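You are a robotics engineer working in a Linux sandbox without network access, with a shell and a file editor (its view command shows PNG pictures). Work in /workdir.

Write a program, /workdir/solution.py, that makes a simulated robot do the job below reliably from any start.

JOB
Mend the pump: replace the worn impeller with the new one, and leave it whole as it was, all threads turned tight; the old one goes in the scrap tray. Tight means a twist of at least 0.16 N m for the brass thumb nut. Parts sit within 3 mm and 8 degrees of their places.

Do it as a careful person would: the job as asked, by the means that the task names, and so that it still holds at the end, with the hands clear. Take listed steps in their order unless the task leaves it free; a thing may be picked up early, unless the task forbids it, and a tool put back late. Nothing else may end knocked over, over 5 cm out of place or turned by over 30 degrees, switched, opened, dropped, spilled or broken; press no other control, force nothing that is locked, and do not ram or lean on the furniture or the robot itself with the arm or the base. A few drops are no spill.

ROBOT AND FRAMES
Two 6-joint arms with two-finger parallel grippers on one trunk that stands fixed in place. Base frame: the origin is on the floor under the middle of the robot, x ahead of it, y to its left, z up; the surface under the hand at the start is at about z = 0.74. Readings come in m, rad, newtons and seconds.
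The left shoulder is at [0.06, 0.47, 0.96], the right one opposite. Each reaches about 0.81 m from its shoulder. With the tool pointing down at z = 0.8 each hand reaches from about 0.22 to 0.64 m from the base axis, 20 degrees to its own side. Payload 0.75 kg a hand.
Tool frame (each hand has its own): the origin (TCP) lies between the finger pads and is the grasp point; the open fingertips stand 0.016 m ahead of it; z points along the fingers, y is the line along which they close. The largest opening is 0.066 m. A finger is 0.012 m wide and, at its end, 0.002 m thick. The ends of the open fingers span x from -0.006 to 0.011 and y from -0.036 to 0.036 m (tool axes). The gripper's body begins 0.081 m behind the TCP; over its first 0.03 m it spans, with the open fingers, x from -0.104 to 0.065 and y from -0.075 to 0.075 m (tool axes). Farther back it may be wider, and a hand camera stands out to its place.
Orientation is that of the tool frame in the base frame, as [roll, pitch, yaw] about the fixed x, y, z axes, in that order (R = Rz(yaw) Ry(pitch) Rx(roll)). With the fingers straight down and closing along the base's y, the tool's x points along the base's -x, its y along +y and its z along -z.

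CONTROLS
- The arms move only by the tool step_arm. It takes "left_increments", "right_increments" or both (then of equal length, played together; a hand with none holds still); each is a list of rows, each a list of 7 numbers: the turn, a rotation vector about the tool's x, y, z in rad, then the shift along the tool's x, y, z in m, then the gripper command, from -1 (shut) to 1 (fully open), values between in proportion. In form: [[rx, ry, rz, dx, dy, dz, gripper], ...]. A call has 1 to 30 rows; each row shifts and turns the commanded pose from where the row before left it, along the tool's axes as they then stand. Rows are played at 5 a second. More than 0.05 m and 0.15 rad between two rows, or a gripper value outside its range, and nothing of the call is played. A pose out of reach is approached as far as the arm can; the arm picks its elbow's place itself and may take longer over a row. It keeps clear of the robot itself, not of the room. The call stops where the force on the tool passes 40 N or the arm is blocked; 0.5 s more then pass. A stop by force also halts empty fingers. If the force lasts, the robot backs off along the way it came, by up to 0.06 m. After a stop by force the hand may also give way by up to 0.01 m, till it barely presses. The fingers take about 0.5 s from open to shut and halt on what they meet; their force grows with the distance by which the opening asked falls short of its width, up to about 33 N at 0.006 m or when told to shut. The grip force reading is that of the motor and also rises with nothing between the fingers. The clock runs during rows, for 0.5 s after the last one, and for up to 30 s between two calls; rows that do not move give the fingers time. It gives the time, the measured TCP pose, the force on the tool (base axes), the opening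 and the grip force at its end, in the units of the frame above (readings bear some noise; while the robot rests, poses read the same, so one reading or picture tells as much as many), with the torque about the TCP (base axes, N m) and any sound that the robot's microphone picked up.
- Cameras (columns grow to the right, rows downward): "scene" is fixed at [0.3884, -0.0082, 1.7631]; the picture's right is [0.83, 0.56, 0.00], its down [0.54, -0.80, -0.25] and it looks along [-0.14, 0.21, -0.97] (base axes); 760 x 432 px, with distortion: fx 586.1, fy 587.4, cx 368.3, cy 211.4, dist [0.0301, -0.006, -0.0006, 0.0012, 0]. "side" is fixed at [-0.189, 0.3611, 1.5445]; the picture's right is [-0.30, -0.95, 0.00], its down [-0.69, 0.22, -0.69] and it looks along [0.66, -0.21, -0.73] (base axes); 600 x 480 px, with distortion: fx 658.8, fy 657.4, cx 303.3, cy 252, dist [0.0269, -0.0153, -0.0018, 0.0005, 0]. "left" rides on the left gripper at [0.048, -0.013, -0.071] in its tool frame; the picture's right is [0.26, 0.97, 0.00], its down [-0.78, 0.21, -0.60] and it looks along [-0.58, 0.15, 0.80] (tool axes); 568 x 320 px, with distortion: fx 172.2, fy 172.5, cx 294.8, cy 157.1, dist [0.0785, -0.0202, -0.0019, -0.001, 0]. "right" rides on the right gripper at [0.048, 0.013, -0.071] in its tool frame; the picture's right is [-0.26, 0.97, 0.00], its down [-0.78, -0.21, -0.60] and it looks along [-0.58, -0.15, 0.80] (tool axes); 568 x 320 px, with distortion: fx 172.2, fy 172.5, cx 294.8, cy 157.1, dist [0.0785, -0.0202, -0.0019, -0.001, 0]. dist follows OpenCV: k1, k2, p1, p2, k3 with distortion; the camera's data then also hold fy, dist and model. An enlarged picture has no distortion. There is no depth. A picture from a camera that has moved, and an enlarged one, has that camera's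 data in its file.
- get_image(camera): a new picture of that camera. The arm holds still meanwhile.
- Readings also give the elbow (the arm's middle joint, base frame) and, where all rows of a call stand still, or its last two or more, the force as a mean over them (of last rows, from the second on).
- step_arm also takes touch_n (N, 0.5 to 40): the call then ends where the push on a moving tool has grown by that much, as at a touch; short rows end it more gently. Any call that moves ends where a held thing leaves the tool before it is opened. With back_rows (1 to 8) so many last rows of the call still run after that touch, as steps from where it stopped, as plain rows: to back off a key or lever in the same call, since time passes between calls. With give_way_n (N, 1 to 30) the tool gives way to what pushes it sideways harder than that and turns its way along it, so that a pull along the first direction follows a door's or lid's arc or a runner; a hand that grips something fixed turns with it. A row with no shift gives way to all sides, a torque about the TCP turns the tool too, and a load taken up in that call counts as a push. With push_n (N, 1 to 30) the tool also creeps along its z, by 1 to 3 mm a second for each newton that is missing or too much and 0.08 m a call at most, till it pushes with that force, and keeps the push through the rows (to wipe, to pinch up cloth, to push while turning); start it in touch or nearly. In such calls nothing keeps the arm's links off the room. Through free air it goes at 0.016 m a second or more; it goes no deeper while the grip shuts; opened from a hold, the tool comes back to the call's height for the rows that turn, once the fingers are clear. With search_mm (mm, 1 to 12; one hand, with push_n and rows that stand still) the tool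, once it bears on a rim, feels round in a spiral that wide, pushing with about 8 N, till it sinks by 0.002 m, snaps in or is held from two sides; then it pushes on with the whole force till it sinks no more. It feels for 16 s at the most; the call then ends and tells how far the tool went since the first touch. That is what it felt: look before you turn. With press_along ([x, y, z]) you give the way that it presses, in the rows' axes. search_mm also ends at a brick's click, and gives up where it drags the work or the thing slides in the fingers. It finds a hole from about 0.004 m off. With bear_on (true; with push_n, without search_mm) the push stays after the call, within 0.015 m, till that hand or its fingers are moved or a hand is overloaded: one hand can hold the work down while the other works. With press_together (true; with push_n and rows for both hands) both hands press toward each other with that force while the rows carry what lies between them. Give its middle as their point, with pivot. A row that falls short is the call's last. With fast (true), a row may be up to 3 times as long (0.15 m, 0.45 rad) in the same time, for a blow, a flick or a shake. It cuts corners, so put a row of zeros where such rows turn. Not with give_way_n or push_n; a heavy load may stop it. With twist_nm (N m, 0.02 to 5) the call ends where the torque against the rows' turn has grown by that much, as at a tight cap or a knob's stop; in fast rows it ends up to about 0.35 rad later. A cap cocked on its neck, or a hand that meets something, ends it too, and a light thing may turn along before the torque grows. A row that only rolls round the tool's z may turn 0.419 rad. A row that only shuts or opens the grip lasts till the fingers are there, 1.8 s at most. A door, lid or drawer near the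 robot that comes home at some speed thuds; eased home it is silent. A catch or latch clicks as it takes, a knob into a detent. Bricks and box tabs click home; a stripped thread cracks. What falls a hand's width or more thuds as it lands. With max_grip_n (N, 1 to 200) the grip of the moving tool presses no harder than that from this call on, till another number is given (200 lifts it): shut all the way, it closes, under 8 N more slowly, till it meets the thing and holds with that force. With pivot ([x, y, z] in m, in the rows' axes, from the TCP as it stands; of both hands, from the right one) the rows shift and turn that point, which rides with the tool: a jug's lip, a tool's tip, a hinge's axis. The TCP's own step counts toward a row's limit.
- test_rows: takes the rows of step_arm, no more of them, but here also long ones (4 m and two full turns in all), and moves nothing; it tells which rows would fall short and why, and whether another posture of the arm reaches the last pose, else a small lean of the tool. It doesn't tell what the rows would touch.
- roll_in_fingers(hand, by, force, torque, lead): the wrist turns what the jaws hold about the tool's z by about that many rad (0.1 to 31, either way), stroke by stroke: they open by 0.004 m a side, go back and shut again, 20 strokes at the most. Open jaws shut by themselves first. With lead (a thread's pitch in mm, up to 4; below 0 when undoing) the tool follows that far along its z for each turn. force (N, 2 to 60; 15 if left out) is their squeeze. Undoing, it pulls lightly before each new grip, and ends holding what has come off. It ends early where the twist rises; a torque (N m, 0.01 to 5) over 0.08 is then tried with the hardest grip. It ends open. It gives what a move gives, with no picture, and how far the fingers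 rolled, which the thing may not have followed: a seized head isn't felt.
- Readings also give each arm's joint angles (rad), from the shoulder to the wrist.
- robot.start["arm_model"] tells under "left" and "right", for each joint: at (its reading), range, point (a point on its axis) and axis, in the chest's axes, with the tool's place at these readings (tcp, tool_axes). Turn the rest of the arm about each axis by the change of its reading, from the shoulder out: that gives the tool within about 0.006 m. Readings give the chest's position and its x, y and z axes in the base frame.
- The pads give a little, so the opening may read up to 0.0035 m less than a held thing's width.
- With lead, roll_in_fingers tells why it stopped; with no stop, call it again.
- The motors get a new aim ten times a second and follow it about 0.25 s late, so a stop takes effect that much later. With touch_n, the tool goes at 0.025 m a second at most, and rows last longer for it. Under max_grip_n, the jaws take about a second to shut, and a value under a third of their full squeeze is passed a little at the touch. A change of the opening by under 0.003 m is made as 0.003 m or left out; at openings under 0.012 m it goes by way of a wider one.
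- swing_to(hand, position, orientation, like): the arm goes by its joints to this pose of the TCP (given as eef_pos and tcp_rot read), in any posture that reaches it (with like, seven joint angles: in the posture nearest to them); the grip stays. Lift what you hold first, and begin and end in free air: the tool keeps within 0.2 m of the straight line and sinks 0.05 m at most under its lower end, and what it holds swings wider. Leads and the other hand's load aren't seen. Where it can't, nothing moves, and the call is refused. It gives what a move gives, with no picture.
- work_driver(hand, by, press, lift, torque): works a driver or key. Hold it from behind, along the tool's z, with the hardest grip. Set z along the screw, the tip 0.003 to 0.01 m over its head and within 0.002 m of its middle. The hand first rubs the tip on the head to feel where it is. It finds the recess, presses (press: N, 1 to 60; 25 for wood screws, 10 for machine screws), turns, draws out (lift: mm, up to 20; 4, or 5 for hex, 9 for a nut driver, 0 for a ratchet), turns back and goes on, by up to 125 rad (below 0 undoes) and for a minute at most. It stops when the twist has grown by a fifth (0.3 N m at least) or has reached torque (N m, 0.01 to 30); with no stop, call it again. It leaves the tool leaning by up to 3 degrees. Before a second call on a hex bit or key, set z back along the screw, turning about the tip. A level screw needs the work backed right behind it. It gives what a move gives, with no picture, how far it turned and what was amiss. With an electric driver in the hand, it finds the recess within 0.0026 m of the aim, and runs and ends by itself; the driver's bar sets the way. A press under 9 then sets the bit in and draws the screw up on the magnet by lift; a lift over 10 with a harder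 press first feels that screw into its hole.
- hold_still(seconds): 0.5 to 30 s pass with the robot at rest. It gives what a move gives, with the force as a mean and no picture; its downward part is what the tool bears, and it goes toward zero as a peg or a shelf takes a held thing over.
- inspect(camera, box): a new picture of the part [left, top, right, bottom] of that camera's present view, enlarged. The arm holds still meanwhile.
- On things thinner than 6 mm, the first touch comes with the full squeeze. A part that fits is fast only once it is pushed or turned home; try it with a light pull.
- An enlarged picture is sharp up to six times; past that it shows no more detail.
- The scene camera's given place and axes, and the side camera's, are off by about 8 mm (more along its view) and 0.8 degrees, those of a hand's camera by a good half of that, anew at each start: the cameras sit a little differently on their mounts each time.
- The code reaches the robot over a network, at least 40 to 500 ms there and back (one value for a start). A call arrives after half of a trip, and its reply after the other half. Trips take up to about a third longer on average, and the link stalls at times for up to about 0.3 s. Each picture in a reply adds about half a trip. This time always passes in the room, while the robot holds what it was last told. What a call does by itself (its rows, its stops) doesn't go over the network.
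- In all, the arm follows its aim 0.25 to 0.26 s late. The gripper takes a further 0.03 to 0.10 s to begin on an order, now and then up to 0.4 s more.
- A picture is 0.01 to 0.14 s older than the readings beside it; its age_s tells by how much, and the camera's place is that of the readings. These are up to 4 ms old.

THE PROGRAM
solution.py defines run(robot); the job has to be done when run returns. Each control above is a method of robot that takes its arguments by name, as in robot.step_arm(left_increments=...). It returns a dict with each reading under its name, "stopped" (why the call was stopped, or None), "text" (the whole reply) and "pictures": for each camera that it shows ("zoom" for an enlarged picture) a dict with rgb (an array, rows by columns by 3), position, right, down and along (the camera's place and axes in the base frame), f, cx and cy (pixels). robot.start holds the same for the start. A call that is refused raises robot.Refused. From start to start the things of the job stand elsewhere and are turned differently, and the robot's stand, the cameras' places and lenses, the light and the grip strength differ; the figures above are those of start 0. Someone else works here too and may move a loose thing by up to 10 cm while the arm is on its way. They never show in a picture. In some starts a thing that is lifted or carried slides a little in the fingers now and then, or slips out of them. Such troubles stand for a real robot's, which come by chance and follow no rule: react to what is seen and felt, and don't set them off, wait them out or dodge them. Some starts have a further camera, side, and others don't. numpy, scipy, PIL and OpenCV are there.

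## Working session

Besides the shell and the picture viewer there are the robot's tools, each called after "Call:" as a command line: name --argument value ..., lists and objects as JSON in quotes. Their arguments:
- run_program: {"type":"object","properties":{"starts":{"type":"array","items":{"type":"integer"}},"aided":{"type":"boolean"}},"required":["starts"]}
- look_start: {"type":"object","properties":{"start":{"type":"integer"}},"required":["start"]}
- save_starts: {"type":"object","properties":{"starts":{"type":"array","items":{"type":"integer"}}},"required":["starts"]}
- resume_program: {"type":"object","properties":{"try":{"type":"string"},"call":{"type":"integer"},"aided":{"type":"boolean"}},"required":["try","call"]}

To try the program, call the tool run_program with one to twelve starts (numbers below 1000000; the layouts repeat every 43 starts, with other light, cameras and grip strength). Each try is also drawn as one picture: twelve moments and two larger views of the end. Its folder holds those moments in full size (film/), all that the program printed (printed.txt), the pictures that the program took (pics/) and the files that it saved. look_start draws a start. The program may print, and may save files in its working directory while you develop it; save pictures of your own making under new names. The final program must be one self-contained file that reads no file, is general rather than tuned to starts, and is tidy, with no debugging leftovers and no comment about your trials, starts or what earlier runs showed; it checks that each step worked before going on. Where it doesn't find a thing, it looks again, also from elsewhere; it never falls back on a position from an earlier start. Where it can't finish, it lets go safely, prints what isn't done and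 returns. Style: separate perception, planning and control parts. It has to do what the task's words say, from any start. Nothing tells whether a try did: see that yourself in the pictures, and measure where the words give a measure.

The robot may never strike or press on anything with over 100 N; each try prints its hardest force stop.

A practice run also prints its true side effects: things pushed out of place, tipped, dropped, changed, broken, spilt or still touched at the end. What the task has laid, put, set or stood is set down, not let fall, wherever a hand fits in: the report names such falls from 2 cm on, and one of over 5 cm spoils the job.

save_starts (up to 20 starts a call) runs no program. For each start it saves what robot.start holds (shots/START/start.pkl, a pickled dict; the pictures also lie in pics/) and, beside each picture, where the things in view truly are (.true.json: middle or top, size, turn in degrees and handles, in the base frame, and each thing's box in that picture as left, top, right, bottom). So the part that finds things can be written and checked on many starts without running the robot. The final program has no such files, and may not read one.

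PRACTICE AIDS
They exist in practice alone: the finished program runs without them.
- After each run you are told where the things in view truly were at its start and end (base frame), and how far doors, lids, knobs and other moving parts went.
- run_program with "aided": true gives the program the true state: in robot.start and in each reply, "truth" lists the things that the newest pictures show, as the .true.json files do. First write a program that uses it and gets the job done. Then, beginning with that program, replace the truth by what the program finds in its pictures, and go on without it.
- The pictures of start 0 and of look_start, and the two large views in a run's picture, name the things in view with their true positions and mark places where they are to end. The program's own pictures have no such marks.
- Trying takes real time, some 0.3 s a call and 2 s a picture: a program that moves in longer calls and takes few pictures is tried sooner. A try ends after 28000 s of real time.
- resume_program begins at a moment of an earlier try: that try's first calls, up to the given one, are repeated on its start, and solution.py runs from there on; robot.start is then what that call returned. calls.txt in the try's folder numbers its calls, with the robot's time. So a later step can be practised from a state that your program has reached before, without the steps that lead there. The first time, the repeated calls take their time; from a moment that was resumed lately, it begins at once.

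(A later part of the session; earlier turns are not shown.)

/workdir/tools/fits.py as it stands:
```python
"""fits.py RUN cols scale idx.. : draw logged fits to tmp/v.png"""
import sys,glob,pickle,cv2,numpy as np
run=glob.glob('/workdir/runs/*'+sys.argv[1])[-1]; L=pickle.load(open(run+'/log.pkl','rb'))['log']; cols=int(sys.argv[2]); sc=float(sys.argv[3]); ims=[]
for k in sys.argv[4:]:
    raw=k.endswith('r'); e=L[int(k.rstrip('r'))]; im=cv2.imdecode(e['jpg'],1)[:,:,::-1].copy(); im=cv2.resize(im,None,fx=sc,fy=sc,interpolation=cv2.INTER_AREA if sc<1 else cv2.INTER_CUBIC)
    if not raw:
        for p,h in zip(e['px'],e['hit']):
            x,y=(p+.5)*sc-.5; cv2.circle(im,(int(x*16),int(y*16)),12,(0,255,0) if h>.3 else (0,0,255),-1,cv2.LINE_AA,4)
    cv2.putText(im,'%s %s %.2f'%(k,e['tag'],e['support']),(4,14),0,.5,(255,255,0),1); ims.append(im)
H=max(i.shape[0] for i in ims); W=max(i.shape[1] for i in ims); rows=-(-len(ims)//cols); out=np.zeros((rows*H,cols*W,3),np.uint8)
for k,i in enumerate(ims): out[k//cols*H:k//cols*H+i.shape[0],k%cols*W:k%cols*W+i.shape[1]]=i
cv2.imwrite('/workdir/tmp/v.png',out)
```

View /workdir/tmp/v.png

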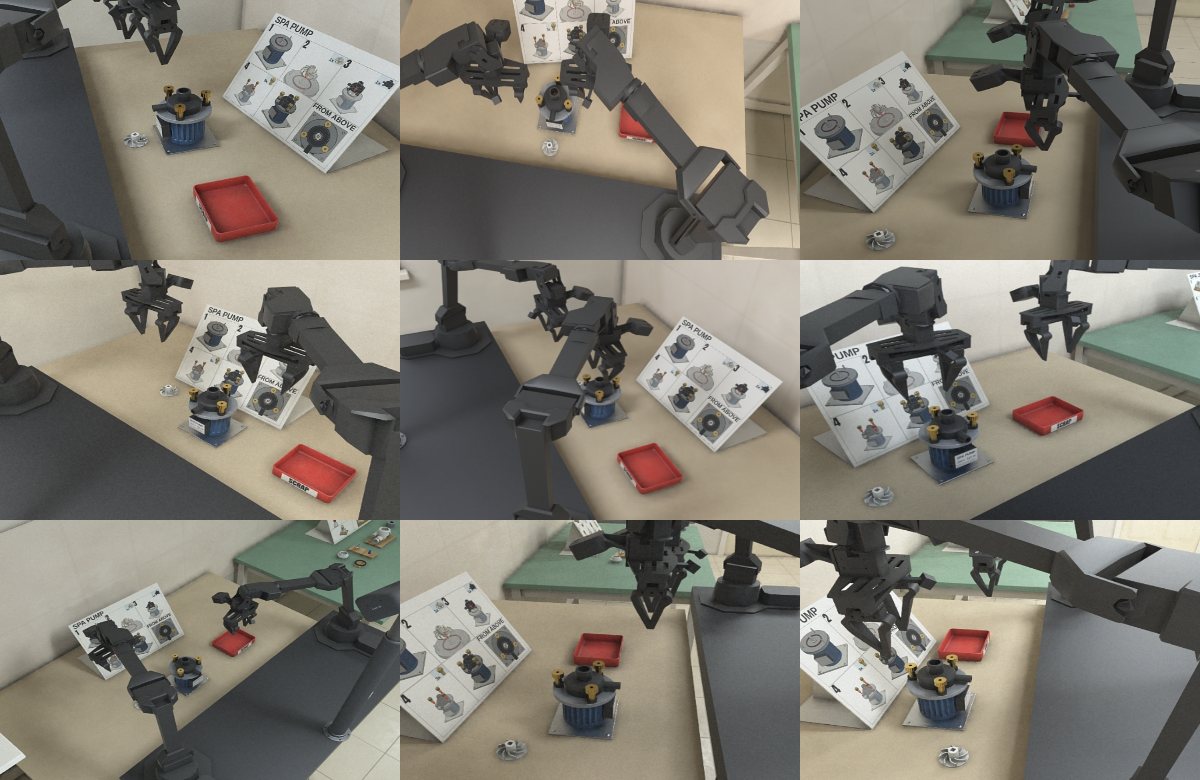

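```bash
cd /workdir && for r in runs/023_* runs/025_*; do echo -n "${r:9}: "; grep -A6 '> seek scene  leaflet' $r/log.txt | grep -m1 'fit.*leaf' | awk '{printf "%s n%s %s %s %s | ",$5,$7,$8,$9,$11}'; grep -m1 'truth spa' $r/log.txt | awk '{printf "%s %s %s | ",$5,$6,$8+90}'; head -60 $r/log.txt | grep 'fit.* tray' | awk '{printf "tray %s z%s ",$5,$10}'; head -60 $r/log.txt| grep -m1 'fit.* imp' | awk '{printf "imp %s",$5}'; grep 'fit.* tray' $r/log.txt | tail -1 | awk '{printf " | hand tray %s z%s",$5,$10}'; echo; done; python tools/fits.py 025_start4 2 1 69 $(grep -m1 'fit.* tray' runs/025_start4/log.txt | awk '{print $2}')
```

```text
start0: 0.81 n370 [540.9 413.1 y39 | (0.53, 0.417, 39 | tray 0.76 z740.1 imp 0.77 | hand tray 0.76 z740.1
start2: 0.87 n370 [621.5 220.5 y4 | (0.623, 0.225, 3 | tray 0.76 z747.1 imp 0.81 | hand tray 0.65 z741.8
start31: 0.82 n252 [733.3 54.0 y-12 | (0.723, 0.048, -12 | tray 0.69 z745.2 imp 0.71 | hand tray 0.67 z741.5
start5: 0.84 n252 [713.4 -59.2 y20 | (0.718, -0.042, 20 | tray 0.69 z748.5 imp 0.74 | hand tray 0.54 z743.1
start1: 0.85 n325 [706.5 116.9 y2 | (0.711, 0.103, 2 | tray 0.65 z744.2 imp 0.75 | hand tray 0.55 z743.3
start10: 0.56 n370 [133.4 -216.6 y178 | (0.584, -0.173, -4 | tray 0.65 z741.4 imp 0.79 | hand tray 0.56 z739.0
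start13: 0.85 n370 [724.3 50.1 y8 | (0.72, 0.054, 8 | tray 0.70 z739.3 imp 0.75 | hand tray 0.70 z739.3
start17: 0.84 n256 [706.1 -37.6 y14 | (0.693, -0.038, 14 | tray 0.60 z747.9 imp 0.77 | hand tray 0.58 z739.9
start21: 0.84 n276 [612.2 73.1 y5 | (0.63, 0.056, 5 | tray 0.71 z744.7 imp 0.78 | hand tray 0.62 z742.2
start29: 0.72 n88 [502.2 -152.5 y-168 | (0.671, -0.069, 12 | tray 0.54 z738.1 imp 0.73 | hand tray 0.54 z738.1
start3: 0.87 n370 [680.2 -166.2 y-11 | (0.695, -0.163, -11 | tray 0.71 z740.2 imp 0.82 | hand tray 0.59 z739.8
start4: 0.83 n293 [706.4 -117.3 y-2 | (0.704, -0.12, -3 | tray 0.72 z748.2 imp 0.74 | hand tray 0.46 z747.5
start43: 0.61 n370 [398.0 281.8 y-140 | (0.53, 0.416, 39 | tray 0.70 z744.3 imp 0.36 | hand tray 0.70 z744.3
start48: 0.86 n370 [703.5 -21.4 y20 | (0.718, -0.042, 20 | tray 0.57 z740.5 imp 0.74 | hand tray 0.60 z739.9
start6: 0.83 n331 [727.8 132.2 y0 | (0.726, 0.139, 1 | tray 0.73 z740.0 imp 0.75 | hand tray 0.66 z739.8
start8: 0.83 n324 [734.3 145.9 y-3 | (0.721, 0.146, -3 | tray 0.72 z740.0 imp 0.76 | hand tray 0.55 z743.0
```

View /workdir/tmp/v.png

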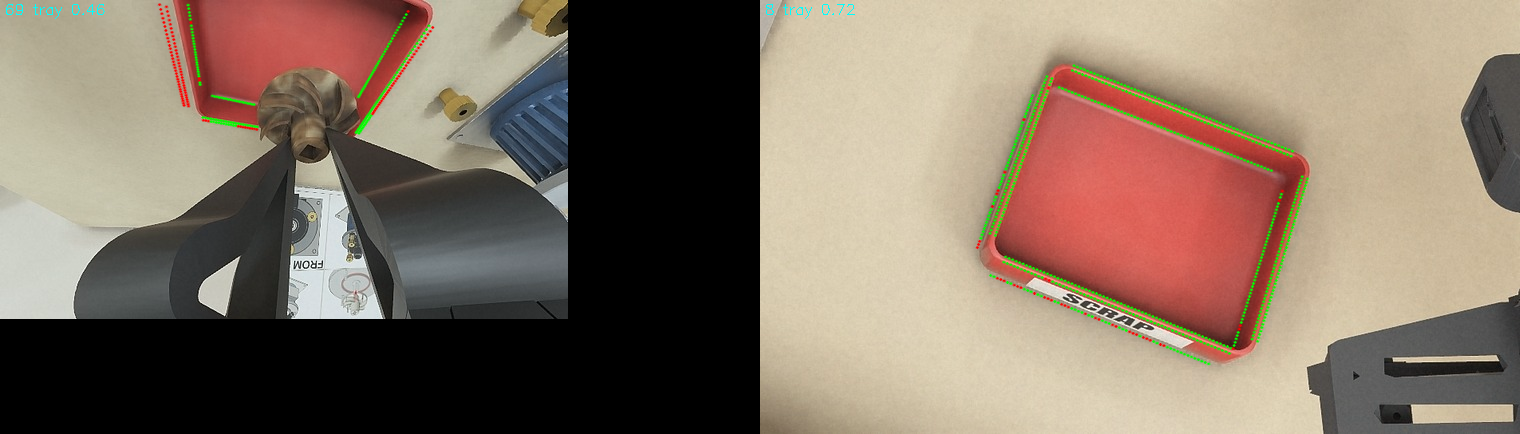

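```bash
cd /workdir; ls; wc -l src/*.py tools/*; cat tools/mk.sh; cat src/geom.py src/fit.py
```

```text
old
pics
runs
shots
solution.py
src
start0
tmp
tools
   159 src/arm.py
    78 src/find.py
   261 src/fit.py
   102 src/geom.py
   461 src/job.py
   116 src/kin.py
   165 src/parts.py
   204 src/plan.py
   143 src/see.py
    80 src/world.py
     8 tools/build.py
    32 tools/bundle.py
    70 tools/debug.py
    12 tools/ev.py
   116 tools/explib.py
    12 tools/fits.py
    25 tools/kin.py
    21 tools/lg.py
     3 tools/mk.sh
     3 tools/mkexp.sh
    13 tools/mont.py
    14 tools/moved.py
    10 tools/plot.py
     7 tools/resume.py
     7 tools/showlog.py
    11 tools/stowed.py
    16 tools/tight.py
    12 tools/truth.py
    30 tools/vis.py
  2191 total
#!/bin/sh
cd /workdir; python tools/build.py geom fit parts find world see kin plan arm job "$@" && python -c "
import solution"; rm -f log.txt
import itertools
from collections import namedtuple
from contextlib import suppress
from functools import cache

import cv2
import numpy as np
from scipy.optimize import least_squares
from scipy.spatial import ConvexHull
from scipy.spatial.transform import Rotation

# ---------------------------------------------------------------------------
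# Geometry. A pose is a 4 x 4 matrix, a twist is [shift, rotation vector].
# ---------------------------------------------------------------------------

MM = 1e-3
DEG = np.pi / 180
UP = np.array([0.0, 0.0, 1.0])


def rot(vector):
    return cv2.Rodrigues(np.asarray(vector, float))[0]


def rot_z(angle):
    return rot([0.0, 0.0, angle])


def rot_vector(matrix):
    return Rotation.from_matrix(matrix).as_rotvec()


def pose_of(position=(0, 0, 0), rotation=None):
    pose = np.eye(4)
    pose[:3, 3] = position
    if rotation is not None:
        pose[:3, :3] = rotation
    return pose


def inverse(pose):
    return pose_of(-pose[:3, :3].T @ pose[:3, 3], pose[:3, :3].T)


def apply(pose, points):
    return np.asarray(points, float) @ pose[:3, :3].T + pose[:3, 3]


def shifted(pose, shift):
    """The pose moved along the axes of its parent frame."""
    return pose_of(shift) @ pose


def raised(pose, height):
    return shifted(pose, UP * height)


def turned(pose, angle):
    """The pose turned about its own z."""
    return pose @ pose_of(rotation=rot_z(angle))


def nudged(pose, twist):
    """The pose moved by a twist about its own origin, along its parent's axes."""
    return pose_of(pose[:3, 3] + twist[:3], rot(twist[3:]) @ pose[:3, :3])


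def twist_between(start, end):
    return np.r_[end[:3, 3] - start[:3, 3], rot_vector(end[:3, :3] @ start[:3, :3].T)]


def yaw_of(pose):
    return np.arctan2(pose[1, 0] - pose[0, 1], pose[0, 0] + pose[1, 1])


def upright(pose):
    return pose_of(pose[:3, 3], rot_z(yaw_of(pose)))


def tilt_of(pose):
    return np.arccos(np.clip(pose[2, 2], -1, 1))


def wrap(angle, period=2 * np.pi):
    return (angle + period / 2) % period - period / 2


def polar(radius, angle, height=0.0):
    return np.array([radius * np.cos(angle), radius * np.sin(angle), height])


def length(vector):
    return float(np.linalg.norm(vector))


def unit(vectors):
    return vectors / (np.linalg.norm(vectors, axis=-1, keepdims=True) + 1e-12)


def ball(centre, radius):
    """Points that outline a ball."""
    return centre + radius * unit(np.array(list(itertools.product((-1, 0, 1), repeat=3))))
from geom import *

# ---------------------------------------------------------------------------
# Perception: fitting the edges of a known shape to pictures
# ---------------------------------------------------------------------------


class Solid:
    """A convex body."""

    def __init__(self, corners, planes=None):
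        self.corners = np.asarray(corners, float)
        self.planes = np.unique(ConvexHull(self.corners).equations.round(7), axis=0) if planes is None else planes
        self.low, self.high = self.corners.min(axis=0), self.corners.max(axis=0)

    def moved(self, pose):
        return Solid(apply(pose, self.corners), self.planes @ inverse(pose))


class Shape:
    """A rigid thing: the edges that show in a picture and the solids that hide them."""

    def __init__(self, step=1.0 * MM):
        self.step = step
        self.points = np.zeros((0, 3))
        self.tangents = np.zeros((0, 3))
        self.tags = np.zeros(0, object)
        self.rods = []
        self.solids = []

    def curve(self, points, tangents, tag=""):
        self.points = np.vstack([self.points, points])
        self.tangents = np.vstack([self.tangents, unit(np.asarray(tangents))])
        self.tags = np.r_[self.tags, [tag] * len(points)]

    def ring(self, radius, height, centre=(0, 0), tag=""):
        angles = np.linspace(0, 2 * np.pi, max(24, int(2 * np.pi * radius / self.step)), endpoint=False)
        c, s = np.cos(angles), np.sin(angles)
        self.curve(np.c_[centre[0] + radius * c, centre[1] + radius * s, height + 0 * c], np.c_[-s, c, 0 * c], tag)

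    def line(self, start, end, tag=""):
        start, end = np.asarray(start, float), np.asarray(end, float)
        count = max(6, int(length(end - start) / self.step))
        share = (np.arange(count)[:, None] + 1) / (count + 1)
        self.curve(start + share * (end - start), np.tile(end - start, (count, 1)), tag)

    def polygon(self, corners, tag=""):
        for start, end in zip(corners, np.roll(corners, -1, axis=0)):
            self.line(start, end, tag)

    def rod(self, start, end, radius, tag=""):
        """A cylinder's two outlines, which depend on where it is seen from."""
        self.rods.append((np.asarray(start, float), np.asarray(end, float), radius, tag))

    def solid(self, corners):
        self.solids.append(Solid(corners))

    def drum(self, profile, centre=(0, 0)):
        """A convex solid of revolution, given as (radius, height) pairs."""
        angles = np.linspace(0, 2 * np.pi, 24, endpoint=False)
        self.solid([polar(r, a, h) + [centre[0], centre[1], 0] for r, h in profile for a in angles])

    def block(self, low, high):
        self.solid([[x, y, z] for x in (low[0], high[0]) for y in (low[1], high[1]) for z in (low[2], high[2])])

    def joined(self, other, pose=np.eye(4), edges=True):
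        """A new shape: this one with another standing at a pose in its frame."""
        both = Shape()
        both.points, both.tangents, both.tags, both.rods = self.points, self.tangents, self.tags, list(self.rods)
        both.solids = self.solids + [solid.moved(pose) for solid in other.solids]
        if edges:
            both.points = np.vstack([self.points, apply(pose, other.points)])
            both.tangents = np.vstack([self.tangents, other.tangents @ pose[:3, :3].T])
            both.tags = np.r_[self.tags, other.tags]
            both.rods += [(apply(pose, a), apply(pose, b), r, tag) for a, b, r, tag in other.rods]
        return both

    def edges_from(self, eye):
        """Points, tangents and tags of all edges as seen from a point, hidden or not."""
        outlines = Shape()
        for start, end, radius, tag in self.rods:
            axis = unit(end - start)
            across = (eye - start) - ((eye - start) @ axis) * axis
            if length(across) > 1.5 * radius:
                cosine = radius / length(across)
                for side in (-1, 1):
                    out = cosine * unit(across) + side * np.sqrt(1 - cosine ** 2) * np.cross(axis, unit(across))
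                    outlines.line(start + radius * out, end + radius * out, tag)
        return (np.vstack([self.points, outlines.points]), np.vstack([self.tangents, outlines.tangents]),
                np.r_[self.tags, outlines.tags])

    def hides(self, eye, points, margin=-0.15 * MM):
        """Which of the points are hidden from the eye by the solids, grown by a margin."""
        hidden = np.zeros(len(points), bool)
        for solid in self.solids:
            outside = solid.planes[:, :3] @ eye + solid.planes[:, 3] - margin
            slope = (points - eye) @ solid.planes[:, :3].T
            share = -outside / np.where(np.abs(slope) < 1e-12, 1e-12, slope)
            enter = np.where(slope < 0, share, 0).max(axis=1)
            leave = np.where(slope >= 0, share, 1).min(axis=1)
            hidden |= enter < np.minimum(leave, 1)
        return hidden

    def distance(self, points, most):
        """How far each point is from the nearest solid; near corners it is underrated."""
        distance = np.full(len(points), most)
        low, high = points.min(axis=0) - most, points.max(axis=0) + most
        for solid in self.solids:
            if np.all(solid.low < high) and np.all(solid.high > low):
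                near = np.all((points > solid.low - most) & (points < solid.high + most), axis=1)
                outside = points[near] @ solid.planes[:, :3].T + solid.planes[:, 3]
                distance[near] = np.minimum(distance[near], outside.max(axis=1))
        return distance


class View:
    """One picture with its lens, and the camera's pose in whatever frame the caller works in."""

    def __init__(self, picture, pose=None):
        self.rgb = np.ascontiguousarray(picture["rgb"], np.uint8)
        self.height, self.width = self.rgb.shape[:2]
        self.focal = np.array([picture["f"], picture.get("fy", picture["f"])])
        self.centre = np.array([picture["cx"], picture["cy"]]) - 0.5
        self.dist = np.asarray(picture.get("dist", np.zeros(5)), float)
        axes = np.column_stack([picture["right"], picture["down"], picture["along"]])
        self.given_pose = pose_of(picture["position"], Rotation.from_matrix(axes).as_matrix())
        self.pose = self.given_pose if pose is None else pose
        self.blinds = []
        self.lab = cv2.cvtColor(self.rgb.astype(np.float32) / 255, cv2.COLOR_RGB2Lab)
        self.smooth = cv2.GaussianBlur(self.lab, (0, 0), 0.8)

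    def project(self, points):
        """Pixels of points given in the view's working frame; far off the picture if behind the lens."""
        local = apply(inverse(self.pose), points)
        flat = local[..., :2] / np.maximum(local[..., 2:], 1e-4)
        if self.dist.any():
            k1, k2, p1, p2 = self.dist[:4]
            x, y = flat[..., 0], flat[..., 1]
            r2 = np.minimum(x * x + y * y, 3.5)
            gain = 1 + k1 * r2 + k2 * r2 * r2
            flat = np.stack([x * gain + 2 * p1 * x * y + p2 * (r2 + 2 * x * x),
                             y * gain + p1 * (r2 + 2 * y * y) + 2 * p2 * x * y], axis=-1)
        return flat * self.focal + self.centre

    def rays(self, pixels):
        flat = (np.asarray(pixels, float).reshape(-1, 2) - self.centre) / self.focal
        if self.dist.any():
            flat = cv2.undistortPoints(flat[:, None], np.eye(3), self.dist)[:, 0]
        return unit(np.c_[flat, np.ones(len(flat))]) @ self.pose[:3, :3].T

    def on_level(self, pixels, height):
        """Where the rays through these pixels meet a horizontal plane."""
        rays, eye = self.rays(pixels), self.pose[:3, 3]
        return eye + rays * ((height - eye[2]) / np.minimum(rays[:, 2], -1e-6))[:, None]

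    def inside(self, pixels, border=0):
        return np.all((pixels >= border) & (pixels <= [self.width - 1 - border, self.height - 1 - border]), axis=-1)

    def shows(self, points):
        """Which points lie in the picture and not behind one of its blinds: (shape, pose, margin)."""
        shown = self.inside(self.project(points), 3)
        for shape, pose, margin in self.blinds:
            into = inverse(pose)
            shown[shown] = ~shape.hides(apply(into, self.pose[:3, 3]), apply(into, points[shown]), margin)
        return shown

    def pick(self, image, points):
        """An image's values at the pixels nearest to where points show."""
        columns, rows = np.rint(np.clip(self.project(points), 0, [self.width - 1, self.height - 1])).astype(int).T
        return image[rows, columns]

    def sample(self, image, pixels):
        pixels = np.asarray(pixels, np.float32)
        return cv2.remap(image, pixels[..., 0], pixels[..., 1], cv2.INTER_LINEAR, borderMode=cv2.BORDER_REPLICATE)


class EdgeSearch:
    """The visible edge points of a shape in one view, each with the picture's edges found across it."""

    CANDIDATES = 4

    def __init__(self, view, shape, pose, reach):
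        self.view = view
        eye = apply(inverse(pose), view.pose[:3, 3])
        points, tangents, tags = shape.edges_from(eye)
        pixels = view.project(apply(pose, points))
        keep = view.shows(apply(pose, points))
        keep[keep] = ~shape.hides(eye, points[keep])
        self.points, self.tags, self.pixels = points[keep], tags[keep], pixels[keep]
        along = unit(view.project(apply(pose, self.points + 1e-4 * tangents[keep])) - self.pixels)
        self.normals = along[:, ::-1] * [-1, 1]
        self.offsets = self.strengths = np.zeros((0, self.CANDIDATES))
        if len(self.points):
            self.find_edges(along, int(np.ceil(reach)) + 2)

    def find_edges(self, along, reach):
        steps = np.arange(-reach, reach + 1.0)
        lines = self.pixels[:, None] + steps[None, :, None] * self.normals[:, None]
        profile = np.mean([self.view.sample(self.view.smooth, lines + side * along[:, None])
                           for side in (-1.5, 0, 1.5)], axis=0)
        slope = np.linalg.norm(profile[:, 2:] - profile[:, :-2], axis=2) / 2
        slope /= 0.5 + np.minimum(profile[:, 1:-1, 0], 60) / 100
        before, middle, after = slope[:, :-2], slope[:, 1:-1], slope[:, 2:]
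        peaks = np.where((middle >= before) & (middle > after), middle, 0)
        fine = steps[2:-2] + 0.5 * (before - after) / np.minimum(before - 2 * middle + after, -1e-6)
        best = np.argsort(-peaks, axis=1)[:, :self.CANDIDATES]
        peaks = np.take_along_axis(peaks, best, axis=1)
        self.offsets = np.take_along_axis(fine, best, axis=1)
        self.strengths = peaks ** 4 / (peaks ** 4 + 0.9 ** 4) * (0.6 + 0.4 * peaks / (peaks + 3))

    def travel(self, pose):
        """How far each point lies across its edge at this pose, in pixels from where the search was made."""
        return np.sum((self.view.project(apply(pose, self.points)) - self.pixels) * self.normals, axis=1)

    def match(self, pose, spread):
        """For each point the miss to the edges near it and how much that counts."""
        misses = self.offsets - self.travel(pose)[:, None]
        weights = self.strengths * np.exp(-0.5 * np.minimum((misses / spread) ** 2, 50))
        total = weights.sum(axis=1)
        return (weights * misses).sum(axis=1) / (total + 1e-9), total / (total + 0.15), weights.max(axis=1)

    def jacobian(self, pose):
        here = self.travel(pose)
        return np.column_stack([(self.travel(nudged(pose, 1e-6 * step)) - here) / 1e-6 for step in np.eye(6)])


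class Fit:
    """A shape's pose as found in pictures; support is the share of its visible edges that were seen."""

    def __init__(self, pose, information, searches):
        self.pose, self.information, self.searches = pose, information, searches
        self.hits = np.concatenate([s.match(pose, 1.5)[2] for s in searches])
        self.tags = np.concatenate([s.tags for s in searches])
        self.count = len(self.hits)
        self.support = float(self.hits.sum() / max(self.count, 1))

    def support_of(self, *tags):
        hits = self.hits[np.isin(self.tags, tags)]
        return float(hits.mean()) if len(hits) > 5 else np.nan


def fit_shape(views, shape, guess, doubt, reach):
    """Pull a shape (or one for each view) onto the views' edges. doubt: the guess's standard error as a twist."""
    shapes = shape if isinstance(shape, list) else [shape] * len(views)
    stiffness = np.diag(1 / np.asarray(doubt, float) ** 2)
    pose, information = guess, stiffness
    spread = max(reach / 2, 1.0)
    while True:
        searches = [EdgeSearch(view, seen, pose, 2 * spread + 2) for view, seen in zip(views, shapes)]
        jacobians = [search.jacobian(pose) for search in searches]
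        for _ in range(6):
            information, pull = stiffness.copy(), stiffness @ twist_between(pose, guess)
            for search, jacobian in zip(searches, jacobians):
                miss, weight, _ = search.match(pose, spread)
                weighted = jacobian.T * (weight / (4 * spread ** 2))
                information += weighted @ jacobian
                pull += weighted @ miss
            pose = nudged(pose, np.linalg.solve(information, pull))
        if spread <= 1.0:
            return Fit(pose, information, searches)
        spread = max(spread / 1.7, 1.0)
```

```bash
cd /workdir; cat src/parts.py src/find.py src/world.py
```

```text
from fit import *

# ---------------------------------------------------------------------------
# Perception: the parts. Each stands on its own origin with z up; the pump's
# origin is the middle of its flange's top face, with the spout toward -x.
# ---------------------------------------------------------------------------

FLANGE_HEIGHT = 104 * MM
STUDS = [polar(52 * MM, angle * DEG) for angle in (0, 115, -115)]
EAR_HEIGHT = 8 * MM
NUT_HEIGHT = 33 * MM
COVER_HEIGHT = 56 * MM
IMPELLER_HEIGHT = 28 * MM
SHOULDER_HEIGHT = 3 * MM
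SHAFT_HEIGHT = 24 * MM
STUD_HEIGHT = 20 * MM
FULL_OPENING = 66 * MM


def mm(*values):
    return np.array(values, float) * MM


def rectangle(x, y, height):
    return mm((x, y, height), (-x, y, height), (-x, -y, height), (x, -y, height))


def nut_shape():
    nut = Shape()
    nut.ring(11.6 * MM, NUT_HEIGHT, tag="head")
    nut.ring(3 * MM, NUT_HEIGHT, tag="bore")
    nut.ring(11.6 * MM, 21.1 * MM, tag="neck")
    nut.ring(6.7 * MM, 0, tag="foot")
    nut.rod(mm(0, 0, 0), mm(0, 0, 21), 6.7 * MM, "shank")
    nut.drum(mm((11.6, 21.1), (11.6, 33)))
    nut.drum(mm((6.7, 0), (6.7, 22)))
    return nut


def cover_shape():
    cover = Shape()
    dome = mm((39.9, 0), (39.95, 19.9), (36, 26), (16, 29))
    for radius, height in dome[:3]:
        cover.ring(radius, height, tag="dome")
    cover.drum(dome)
    cover.ring(11.3 * MM, COVER_HEIGHT, tag="inlet")
    cover.ring(16.1 * MM, 55 * MM, tag="inlet")
    cover.drum(mm((16.1, 20), (16.1, 55), (15, 56)))
    for stud in STUDS:
        cover.ring(10.4 * MM, EAR_HEIGHT, stud, "ear")
        cover.ring(10.4 * MM, 0, stud, "ear")
        cover.drum(mm((10.4, 0), (10.4, 8)), stud)
        cover.solid(mm(*[(x, y, z) for x in (36, 48) for y in (-7, 7) for z in (0, 8)]) @ rot_z(np.arctan2(stud[1], stud[0])).T)
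    angles = np.linspace(0, 2 * np.pi, 48, endpoint=False)
    mouth = mm(*[(-72, 8.65 * np.cos(a), 12.2 + 8.65 * np.sin(a)) for a in angles])
    cover.curve(mouth, np.roll(mouth, 1, axis=0) - np.roll(mouth, -1, axis=0), "spout")
    cover.rod(mm(-41, 0, 12.2), mm(-72, 0, 12.2), 8.65 * MM, "spout")
    cover.solid(np.vstack([mouth[::2], mouth[::2] * [0, 1, 1]]))
    return cover


def body_shape():
    body = Shape()
    body.ring(62.9 * MM, -1.1 * MM, tag="flange")
    body.ring(62.9 * MM, -10.2 * MM, tag="flange")
    body.drum(mm((62, 0), (62.9, -1.1), (62.9, -10.2)))
    body.drum(mm((48, -10), (48, -100)))
    body.block(mm(-62.5, -27.5, -72), mm(0, 27.5, -34))
    body.polygon(rectangle(64.8, 69.8, -99.5), "plate")
    body.block(mm(-64.8, -69.8, -104), mm(64.8, 69.8, -99.5))
    return body


def impeller_shape():
    impeller = Shape()
    impeller.ring(28 * MM, 0, tag="disc")
    impeller.ring(28 * MM, 2.6 * MM, tag="disc")
    impeller.drum(mm((28, 0), (28, 2.6)))
    impeller.ring(9.5 * MM, 26.7 * MM, tag="hub")
    impeller.ring(8.6 * MM, IMPELLER_HEIGHT, tag="hub")
    impeller.rod(mm(0, 0, 12), mm(0, 0, 26), 9.5 * MM, "hub")
    impeller.drum(mm((9.5, 0), (9.5, 26.7), (8.6, 28)))
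    impeller.polygon(rectangle(4.25, 4.25, 28), "bore")
    for vane in range(8):
        middle = np.array([polar((12.3 + 15 * share) * MM, (45 * vane + 0.8 + 41.5 * share) * DEG, 11.75 * MM)
                           for share in np.linspace(0, 1, 16)])
        along = unit(np.gradient(middle, axis=0))
        for side in (-1, 1):
            impeller.curve(middle + side * 0.8 * MM * np.cross(UP, along), along, "vane")
    return impeller


def seat_shape():
    """What the cover hides of the flange: the O-ring and the studs."""
    seat = Shape()
    seat.ring(34.5 * MM, 1.2 * MM, tag="ring")
    seat.ring(31.2 * MM, 1.8 * MM, tag="ring")
    for stud in STUDS:
        seat.rod(stud, stud + mm(0, 0, 19), 3 * MM, "stud")
        seat.ring(2.6 * MM, STUD_HEIGHT, stud, "stud")
        seat.drum(mm((2.9, 0), (2.9, 19), (2.5, 19.9)), stud)
    return seat


def shaft_shape():
    shaft = Shape()
    shaft.ring(9.05 * MM, SHOULDER_HEIGHT, tag="shoulder")
    shaft.drum(mm((9.05, 0), (9.05, 3)))
    foot, neck, tip = rectangle(4, 4, 3), rectangle(4, 4, 21), rectangle(2.65, 2.65, 24)
    shaft.polygon(neck, "shaft")
    shaft.polygon(tip, "shaft")
    for corners in zip(foot, neck, tip):
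        shaft.line(*corners[:2], "shaft")
        shaft.line(*corners[1:], "shaft")
    shaft.solid(np.vstack([foot, neck, tip]))
    return shaft


def tray_shape():
    tray = Shape(2 * MM)
    for inset, height in ((0, 35), (3, 35), (3, 4), (0, 0)):
        for side in (-1, 1):
            tray.line(mm(side * (60 - inset), -65, height), mm(side * (60 - inset), 65, height))
            tray.line(mm(-50, side * (75 - inset), height), mm(50, side * (75 - inset), height))
    tray.block(mm(-60, -75, 0), mm(60, 75, 4))
    for side in (-1, 1):
        tray.block(mm(side * 57, -75, 0), mm(side * 60, 75, 35))
        tray.block(mm(-60, side * 72, 0), mm(60, side * 75, 35))
    return tray


def leaflet_shape():
    """A sheet that leans back by 60 degrees, facing -x."""
    def on_sheet(*places):
        return mm(*[(-96.5 + rise * np.cos(60 * DEG), y, rise * np.sin(60 * DEG)) for y, rise in places])

    leaflet = Shape(5 * MM)
    sheet = on_sheet((210, 1), (-210, 1), (-210, 304), (210, 304))
    leaflet.polygon(sheet)
    leaflet.polygon(on_sheet((-82, 18), (-190, 18), (-190, 119), (-82, 119)))
    leaflet.solid(np.vstack([sheet, mm((97, 210, 0), (97, -210, 0), (97, 210, 263), (97, -210, 263))]))
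    return leaflet


def finger_shape(opening):
    """Both fingers in the tool's frame."""
    fingers = Shape()
    for side in (-1, 1):
        def at(*corners):
            return (mm(*corners) + [0, opening / 2, 0]) * [1, side, 1]
        tip_near, tip_far, heel, back_tip, back = at((8.3, 0, 15.8), (-1.23, 0, 15.8), (-10.36, 2.45, -10),
                                                     (8.82, 2.76, 14), (14.76, 15.19, -15))
        fingers.line(tip_near, tip_far, "tip")
        fingers.line(tip_far, heel, "tip")
        fingers.line(back_tip, back, "tip")
        fingers.solid(at((8.4, 0, 15.8), (-1.23, 0, 15.8), (8.4, 1.9, 15.8), (-1.23, 1.9, 15.8),
                         (19.4, 5, -37.5), (19.4, 24.8, -37.5), (-20, 5, -37.5), (-20, 24.8, -37.5)))
        fingers.solid(at(*[(x, y, z) for y in (5.5, 32) for x, z in
                           ((19, -36), (27, -40), (32.5, -48), (32.5, -56), (26, -62), (-27, -62), (-20, -36))]))
    return fingers


NUT, COVER, IMPELLER = nut_shape(), cover_shape(), impeller_shape()
BODY, SEAT, SHAFT = body_shape(), seat_shape(), shaft_shape()
TRAY, LEAFLET = tray_shape(), leaflet_shape()
from parts import *

# ---------------------------------------------------------------------------
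# Perception: finding a shape whose place is only roughly known
# ---------------------------------------------------------------------------


class EdgeMap:
    """For each of eight directions, how near each pixel lies to an edge that faces that way."""

    WAYS = 8

    def __init__(self, view, slack):
        self.view = view
        across = cv2.Sobel(view.smooth, cv2.CV_32F, 1, 0, scale=1 / 8)
        downward = cv2.Sobel(view.smooth, cv2.CV_32F, 0, 1, scale=1 / 8)
        xx, xy, yy = [(a * b).sum(axis=2) for a, b in ((across, across), (across, downward), (downward, downward))]
        facing = 0.5 * np.arctan2(2 * xy, xx - yy)
        slope = np.sqrt(xx + yy) / (0.5 + np.minimum(view.smooth[..., 0], 60) / 100)
        strength = slope ** 3 / (slope ** 3 + 1.3 ** 3)
        size = 2 * int(round(slack)) + 1
        layers = []
        for way in range(self.WAYS):
            layer = strength * np.cos(facing - np.pi * way / self.WAYS) ** 8
            layer = cv2.dilate(layer.astype(np.float32), cv2.getStructuringElement(cv2.MORPH_ELLIPSE, (size, size)))
            layers.append(cv2.GaussianBlur(layer, (0, 0), 0.4 + slack / 2))
        layers = np.array(layers)
        self.layers = layers - 0.5 * np.roll(layers, self.WAYS // 2, axis=0)

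    def scores(self, shape, pose, shifts, near, count=160):
        """How well the shape's edges are met with the shape at this pose plus each of the shifts."""
        view = self.view
        eye = apply(inverse(pose), view.pose[:3, 3])
        points, tangents, _ = shape.edges_from(eye)
        seen = ~shape.hides(eye, points)
        points, tangents = apply(pose, points[seen]), tangents[seen] @ pose[:3, :3].T
        if near:
            seen = view.shows(points)
            points, tangents = points[seen], tangents[seen]
        total = np.zeros(len(shifts))
        chosen = np.unique(np.linspace(0, len(points) - 1, min(count, len(points))).astype(int))
        for point, tangent in zip(points[chosen], tangents[chosen]):
            along = view.project(point + 1e-4 * tangent) - view.project(point)
            way = int(round(np.arctan2(along[0], -along[1]) / np.pi * self.WAYS)) % self.WAYS
            pixels = view.project(point + shifts)
            inside = view.inside(pixels)
            columns, rows = np.rint(pixels[inside]).astype(int).T
            total[inside] += self.layers[way, rows, columns]
        return total / max(len(chosen), 1)


def level_grid(reach, step):
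    """Horizontal shifts that cover a disc."""
    line = np.arange(-reach, reach + step / 2, step)
    shifts = np.array([(x, y, 0) for x in line for y in line])
    return shifts[np.linalg.norm(shifts, axis=1) <= reach + 1e-9]


def pixel_size(view, point):
    return apply(inverse(view.pose), point)[2] / view.focal[0]


def search(view, shape, guess, reach, step, turns=(0,), keep=1, allowed=None):
    """The best poses for a shape on the guess's level, within reach of it, best first."""
    shifts = level_grid(reach, step)
    if allowed is not None:
        shifts = shifts[allowed(guess[:3, 3] + shifts)]
    if len(shifts) == 0:
        return []
    edges = EdgeMap(view, 0.5 * step / pixel_size(view, guess[:3, 3]))
    poses = [nudged(guess, np.r_[0, 0, 0, 0, 0, turn]) for turn in turns]
    scores = np.array([edges.scores(shape, pose, shifts, near=reach < 0.05) for pose in poses])
    best, found = scores.max(axis=0), []
    while len(found) < keep and best.max() > -1:
        at = best.argmax()
        found.append(shifted(poses[scores[:, at].argmax()], shifts[at]))
        best[np.linalg.norm(shifts - shifts[at], axis=1) < 25 * MM] = -1
    return found
from find import *

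# ---------------------------------------------------------------------------
# Perception: what is known of the scene. The world frame is the base frame,
# moved by a little so that the pump stands where it was first seen.
# ---------------------------------------------------------------------------

TABLE_LEVEL = 0.74


class Thing:
    """Something loose. ways: how many turns about its z leave it the same. pose is None while it isn't known."""

    def __init__(self, name, shape, ways):
        self.name, self.shape, self.ways = name, shape, ways
        self.corners = np.vstack([solid.corners for solid in shape.solids])
        self.radius = np.linalg.norm(self.corners[:, :2], axis=1).max()
        self.height = self.corners[:, 2].max()
        self.repeat = {NUT: 0.0, IMPELLER: 45 * DEG}.get(shape, 2 * np.pi / ways)
        self.pose = None

    def turns(self, step, reach=np.pi):
        """Turns to try in a search on a grid this fine, up to where the thing looks the same again."""
        reach = min(reach, self.repeat / 2)
        return np.linspace(-reach, reach, 2 * int(np.ceil(reach / np.clip(2 * step / self.radius, 1 * DEG, 12 * DEG))) + 1)

    def outline(self, pose, margin):
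        """Points that a picture has to hold to show the thing."""
        return apply(pose, ball(UP * self.height / 2, np.hypot(self.radius, self.height / 2) + margin))


class Part(Thing):
    """A part of the pump. Its seat and the top of the peg that it slides onto are given in the pump's frame."""

    def __init__(self, name, shape, ways, grip_level, grip_width, seat, peg_top):
        super().__init__(name, shape, ways)
        self.grip_level, self.grip_width = grip_level, grip_width
        self.opening = grip_width + 11 * MM
        self.seat, self.peg_top = seat, peg_top


class World:
    def __init__(self, pump):
        self.pump = pump
        self.table = raised(pump, -FLANGE_HEIGHT)
        self.shaft = np.eye(4)
        self.nuts = [Part(f"nut {number}", NUT, 24, 22 * MM, 21.6 * MM, pose_of(stud + UP * EAR_HEIGHT), STUD_HEIGHT)
                     for number, stud in enumerate(STUDS, 1)]
        self.cover = Part("cover", COVER, 1, 40 * MM, 31.5 * MM, np.eye(4), STUD_HEIGHT)
        self.worn, self.new = [Part(f"{state} impeller", IMPELLER, 4, 17 * MM, 17.6 * MM,
                                    pose_of(UP * SHOULDER_HEIGHT), SHAFT_HEIGHT) for state in ("worn", "new")]
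        self.tray, self.leaflet = Thing("scrap tray", TRAY, 2), Thing("leaflet", LEAFLET, 1)
        self.things = self.nuts + [self.cover, self.worn, self.new, self.tray, self.leaflet]
        for part in self.nuts + [self.cover, self.worn]:
            part.pose = pump @ part.seat
        self.cells = self.room = None

    def on_pump(self, thing):
        if thing.pose is None:
            return False
        place = apply(inverse(self.pump), thing.pose[:3, 3])
        return length(place[:2]) < 65 * MM and place[2] > -10 * MM

    def solids(self, *without):
        """All that stands on the table, as one shape in the world frame."""
        solids = Shape()
        for shape, pose in ((BODY, self.pump), (SEAT, self.pump), (SHAFT, self.pump @ self.shaft)):
            solids = solids.joined(shape, pose, edges=False)
        for thing in self.things:
            if thing.pose is not None and thing not in without:
                solids = solids.joined(thing.shape, thing.pose, edges=False)
        return solids

    def landmark(self, *without):
        """The pump as it now looks, in its own frame."""
        landmark = BODY.joined(SEAT).joined(SHAFT, self.shaft)
        for thing in self.things:
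            if self.on_pump(thing) and thing not in without:
                landmark = landmark.joined(thing.shape, inverse(self.pump) @ thing.pose, thing.shape is not IMPELLER)
        return landmark
```

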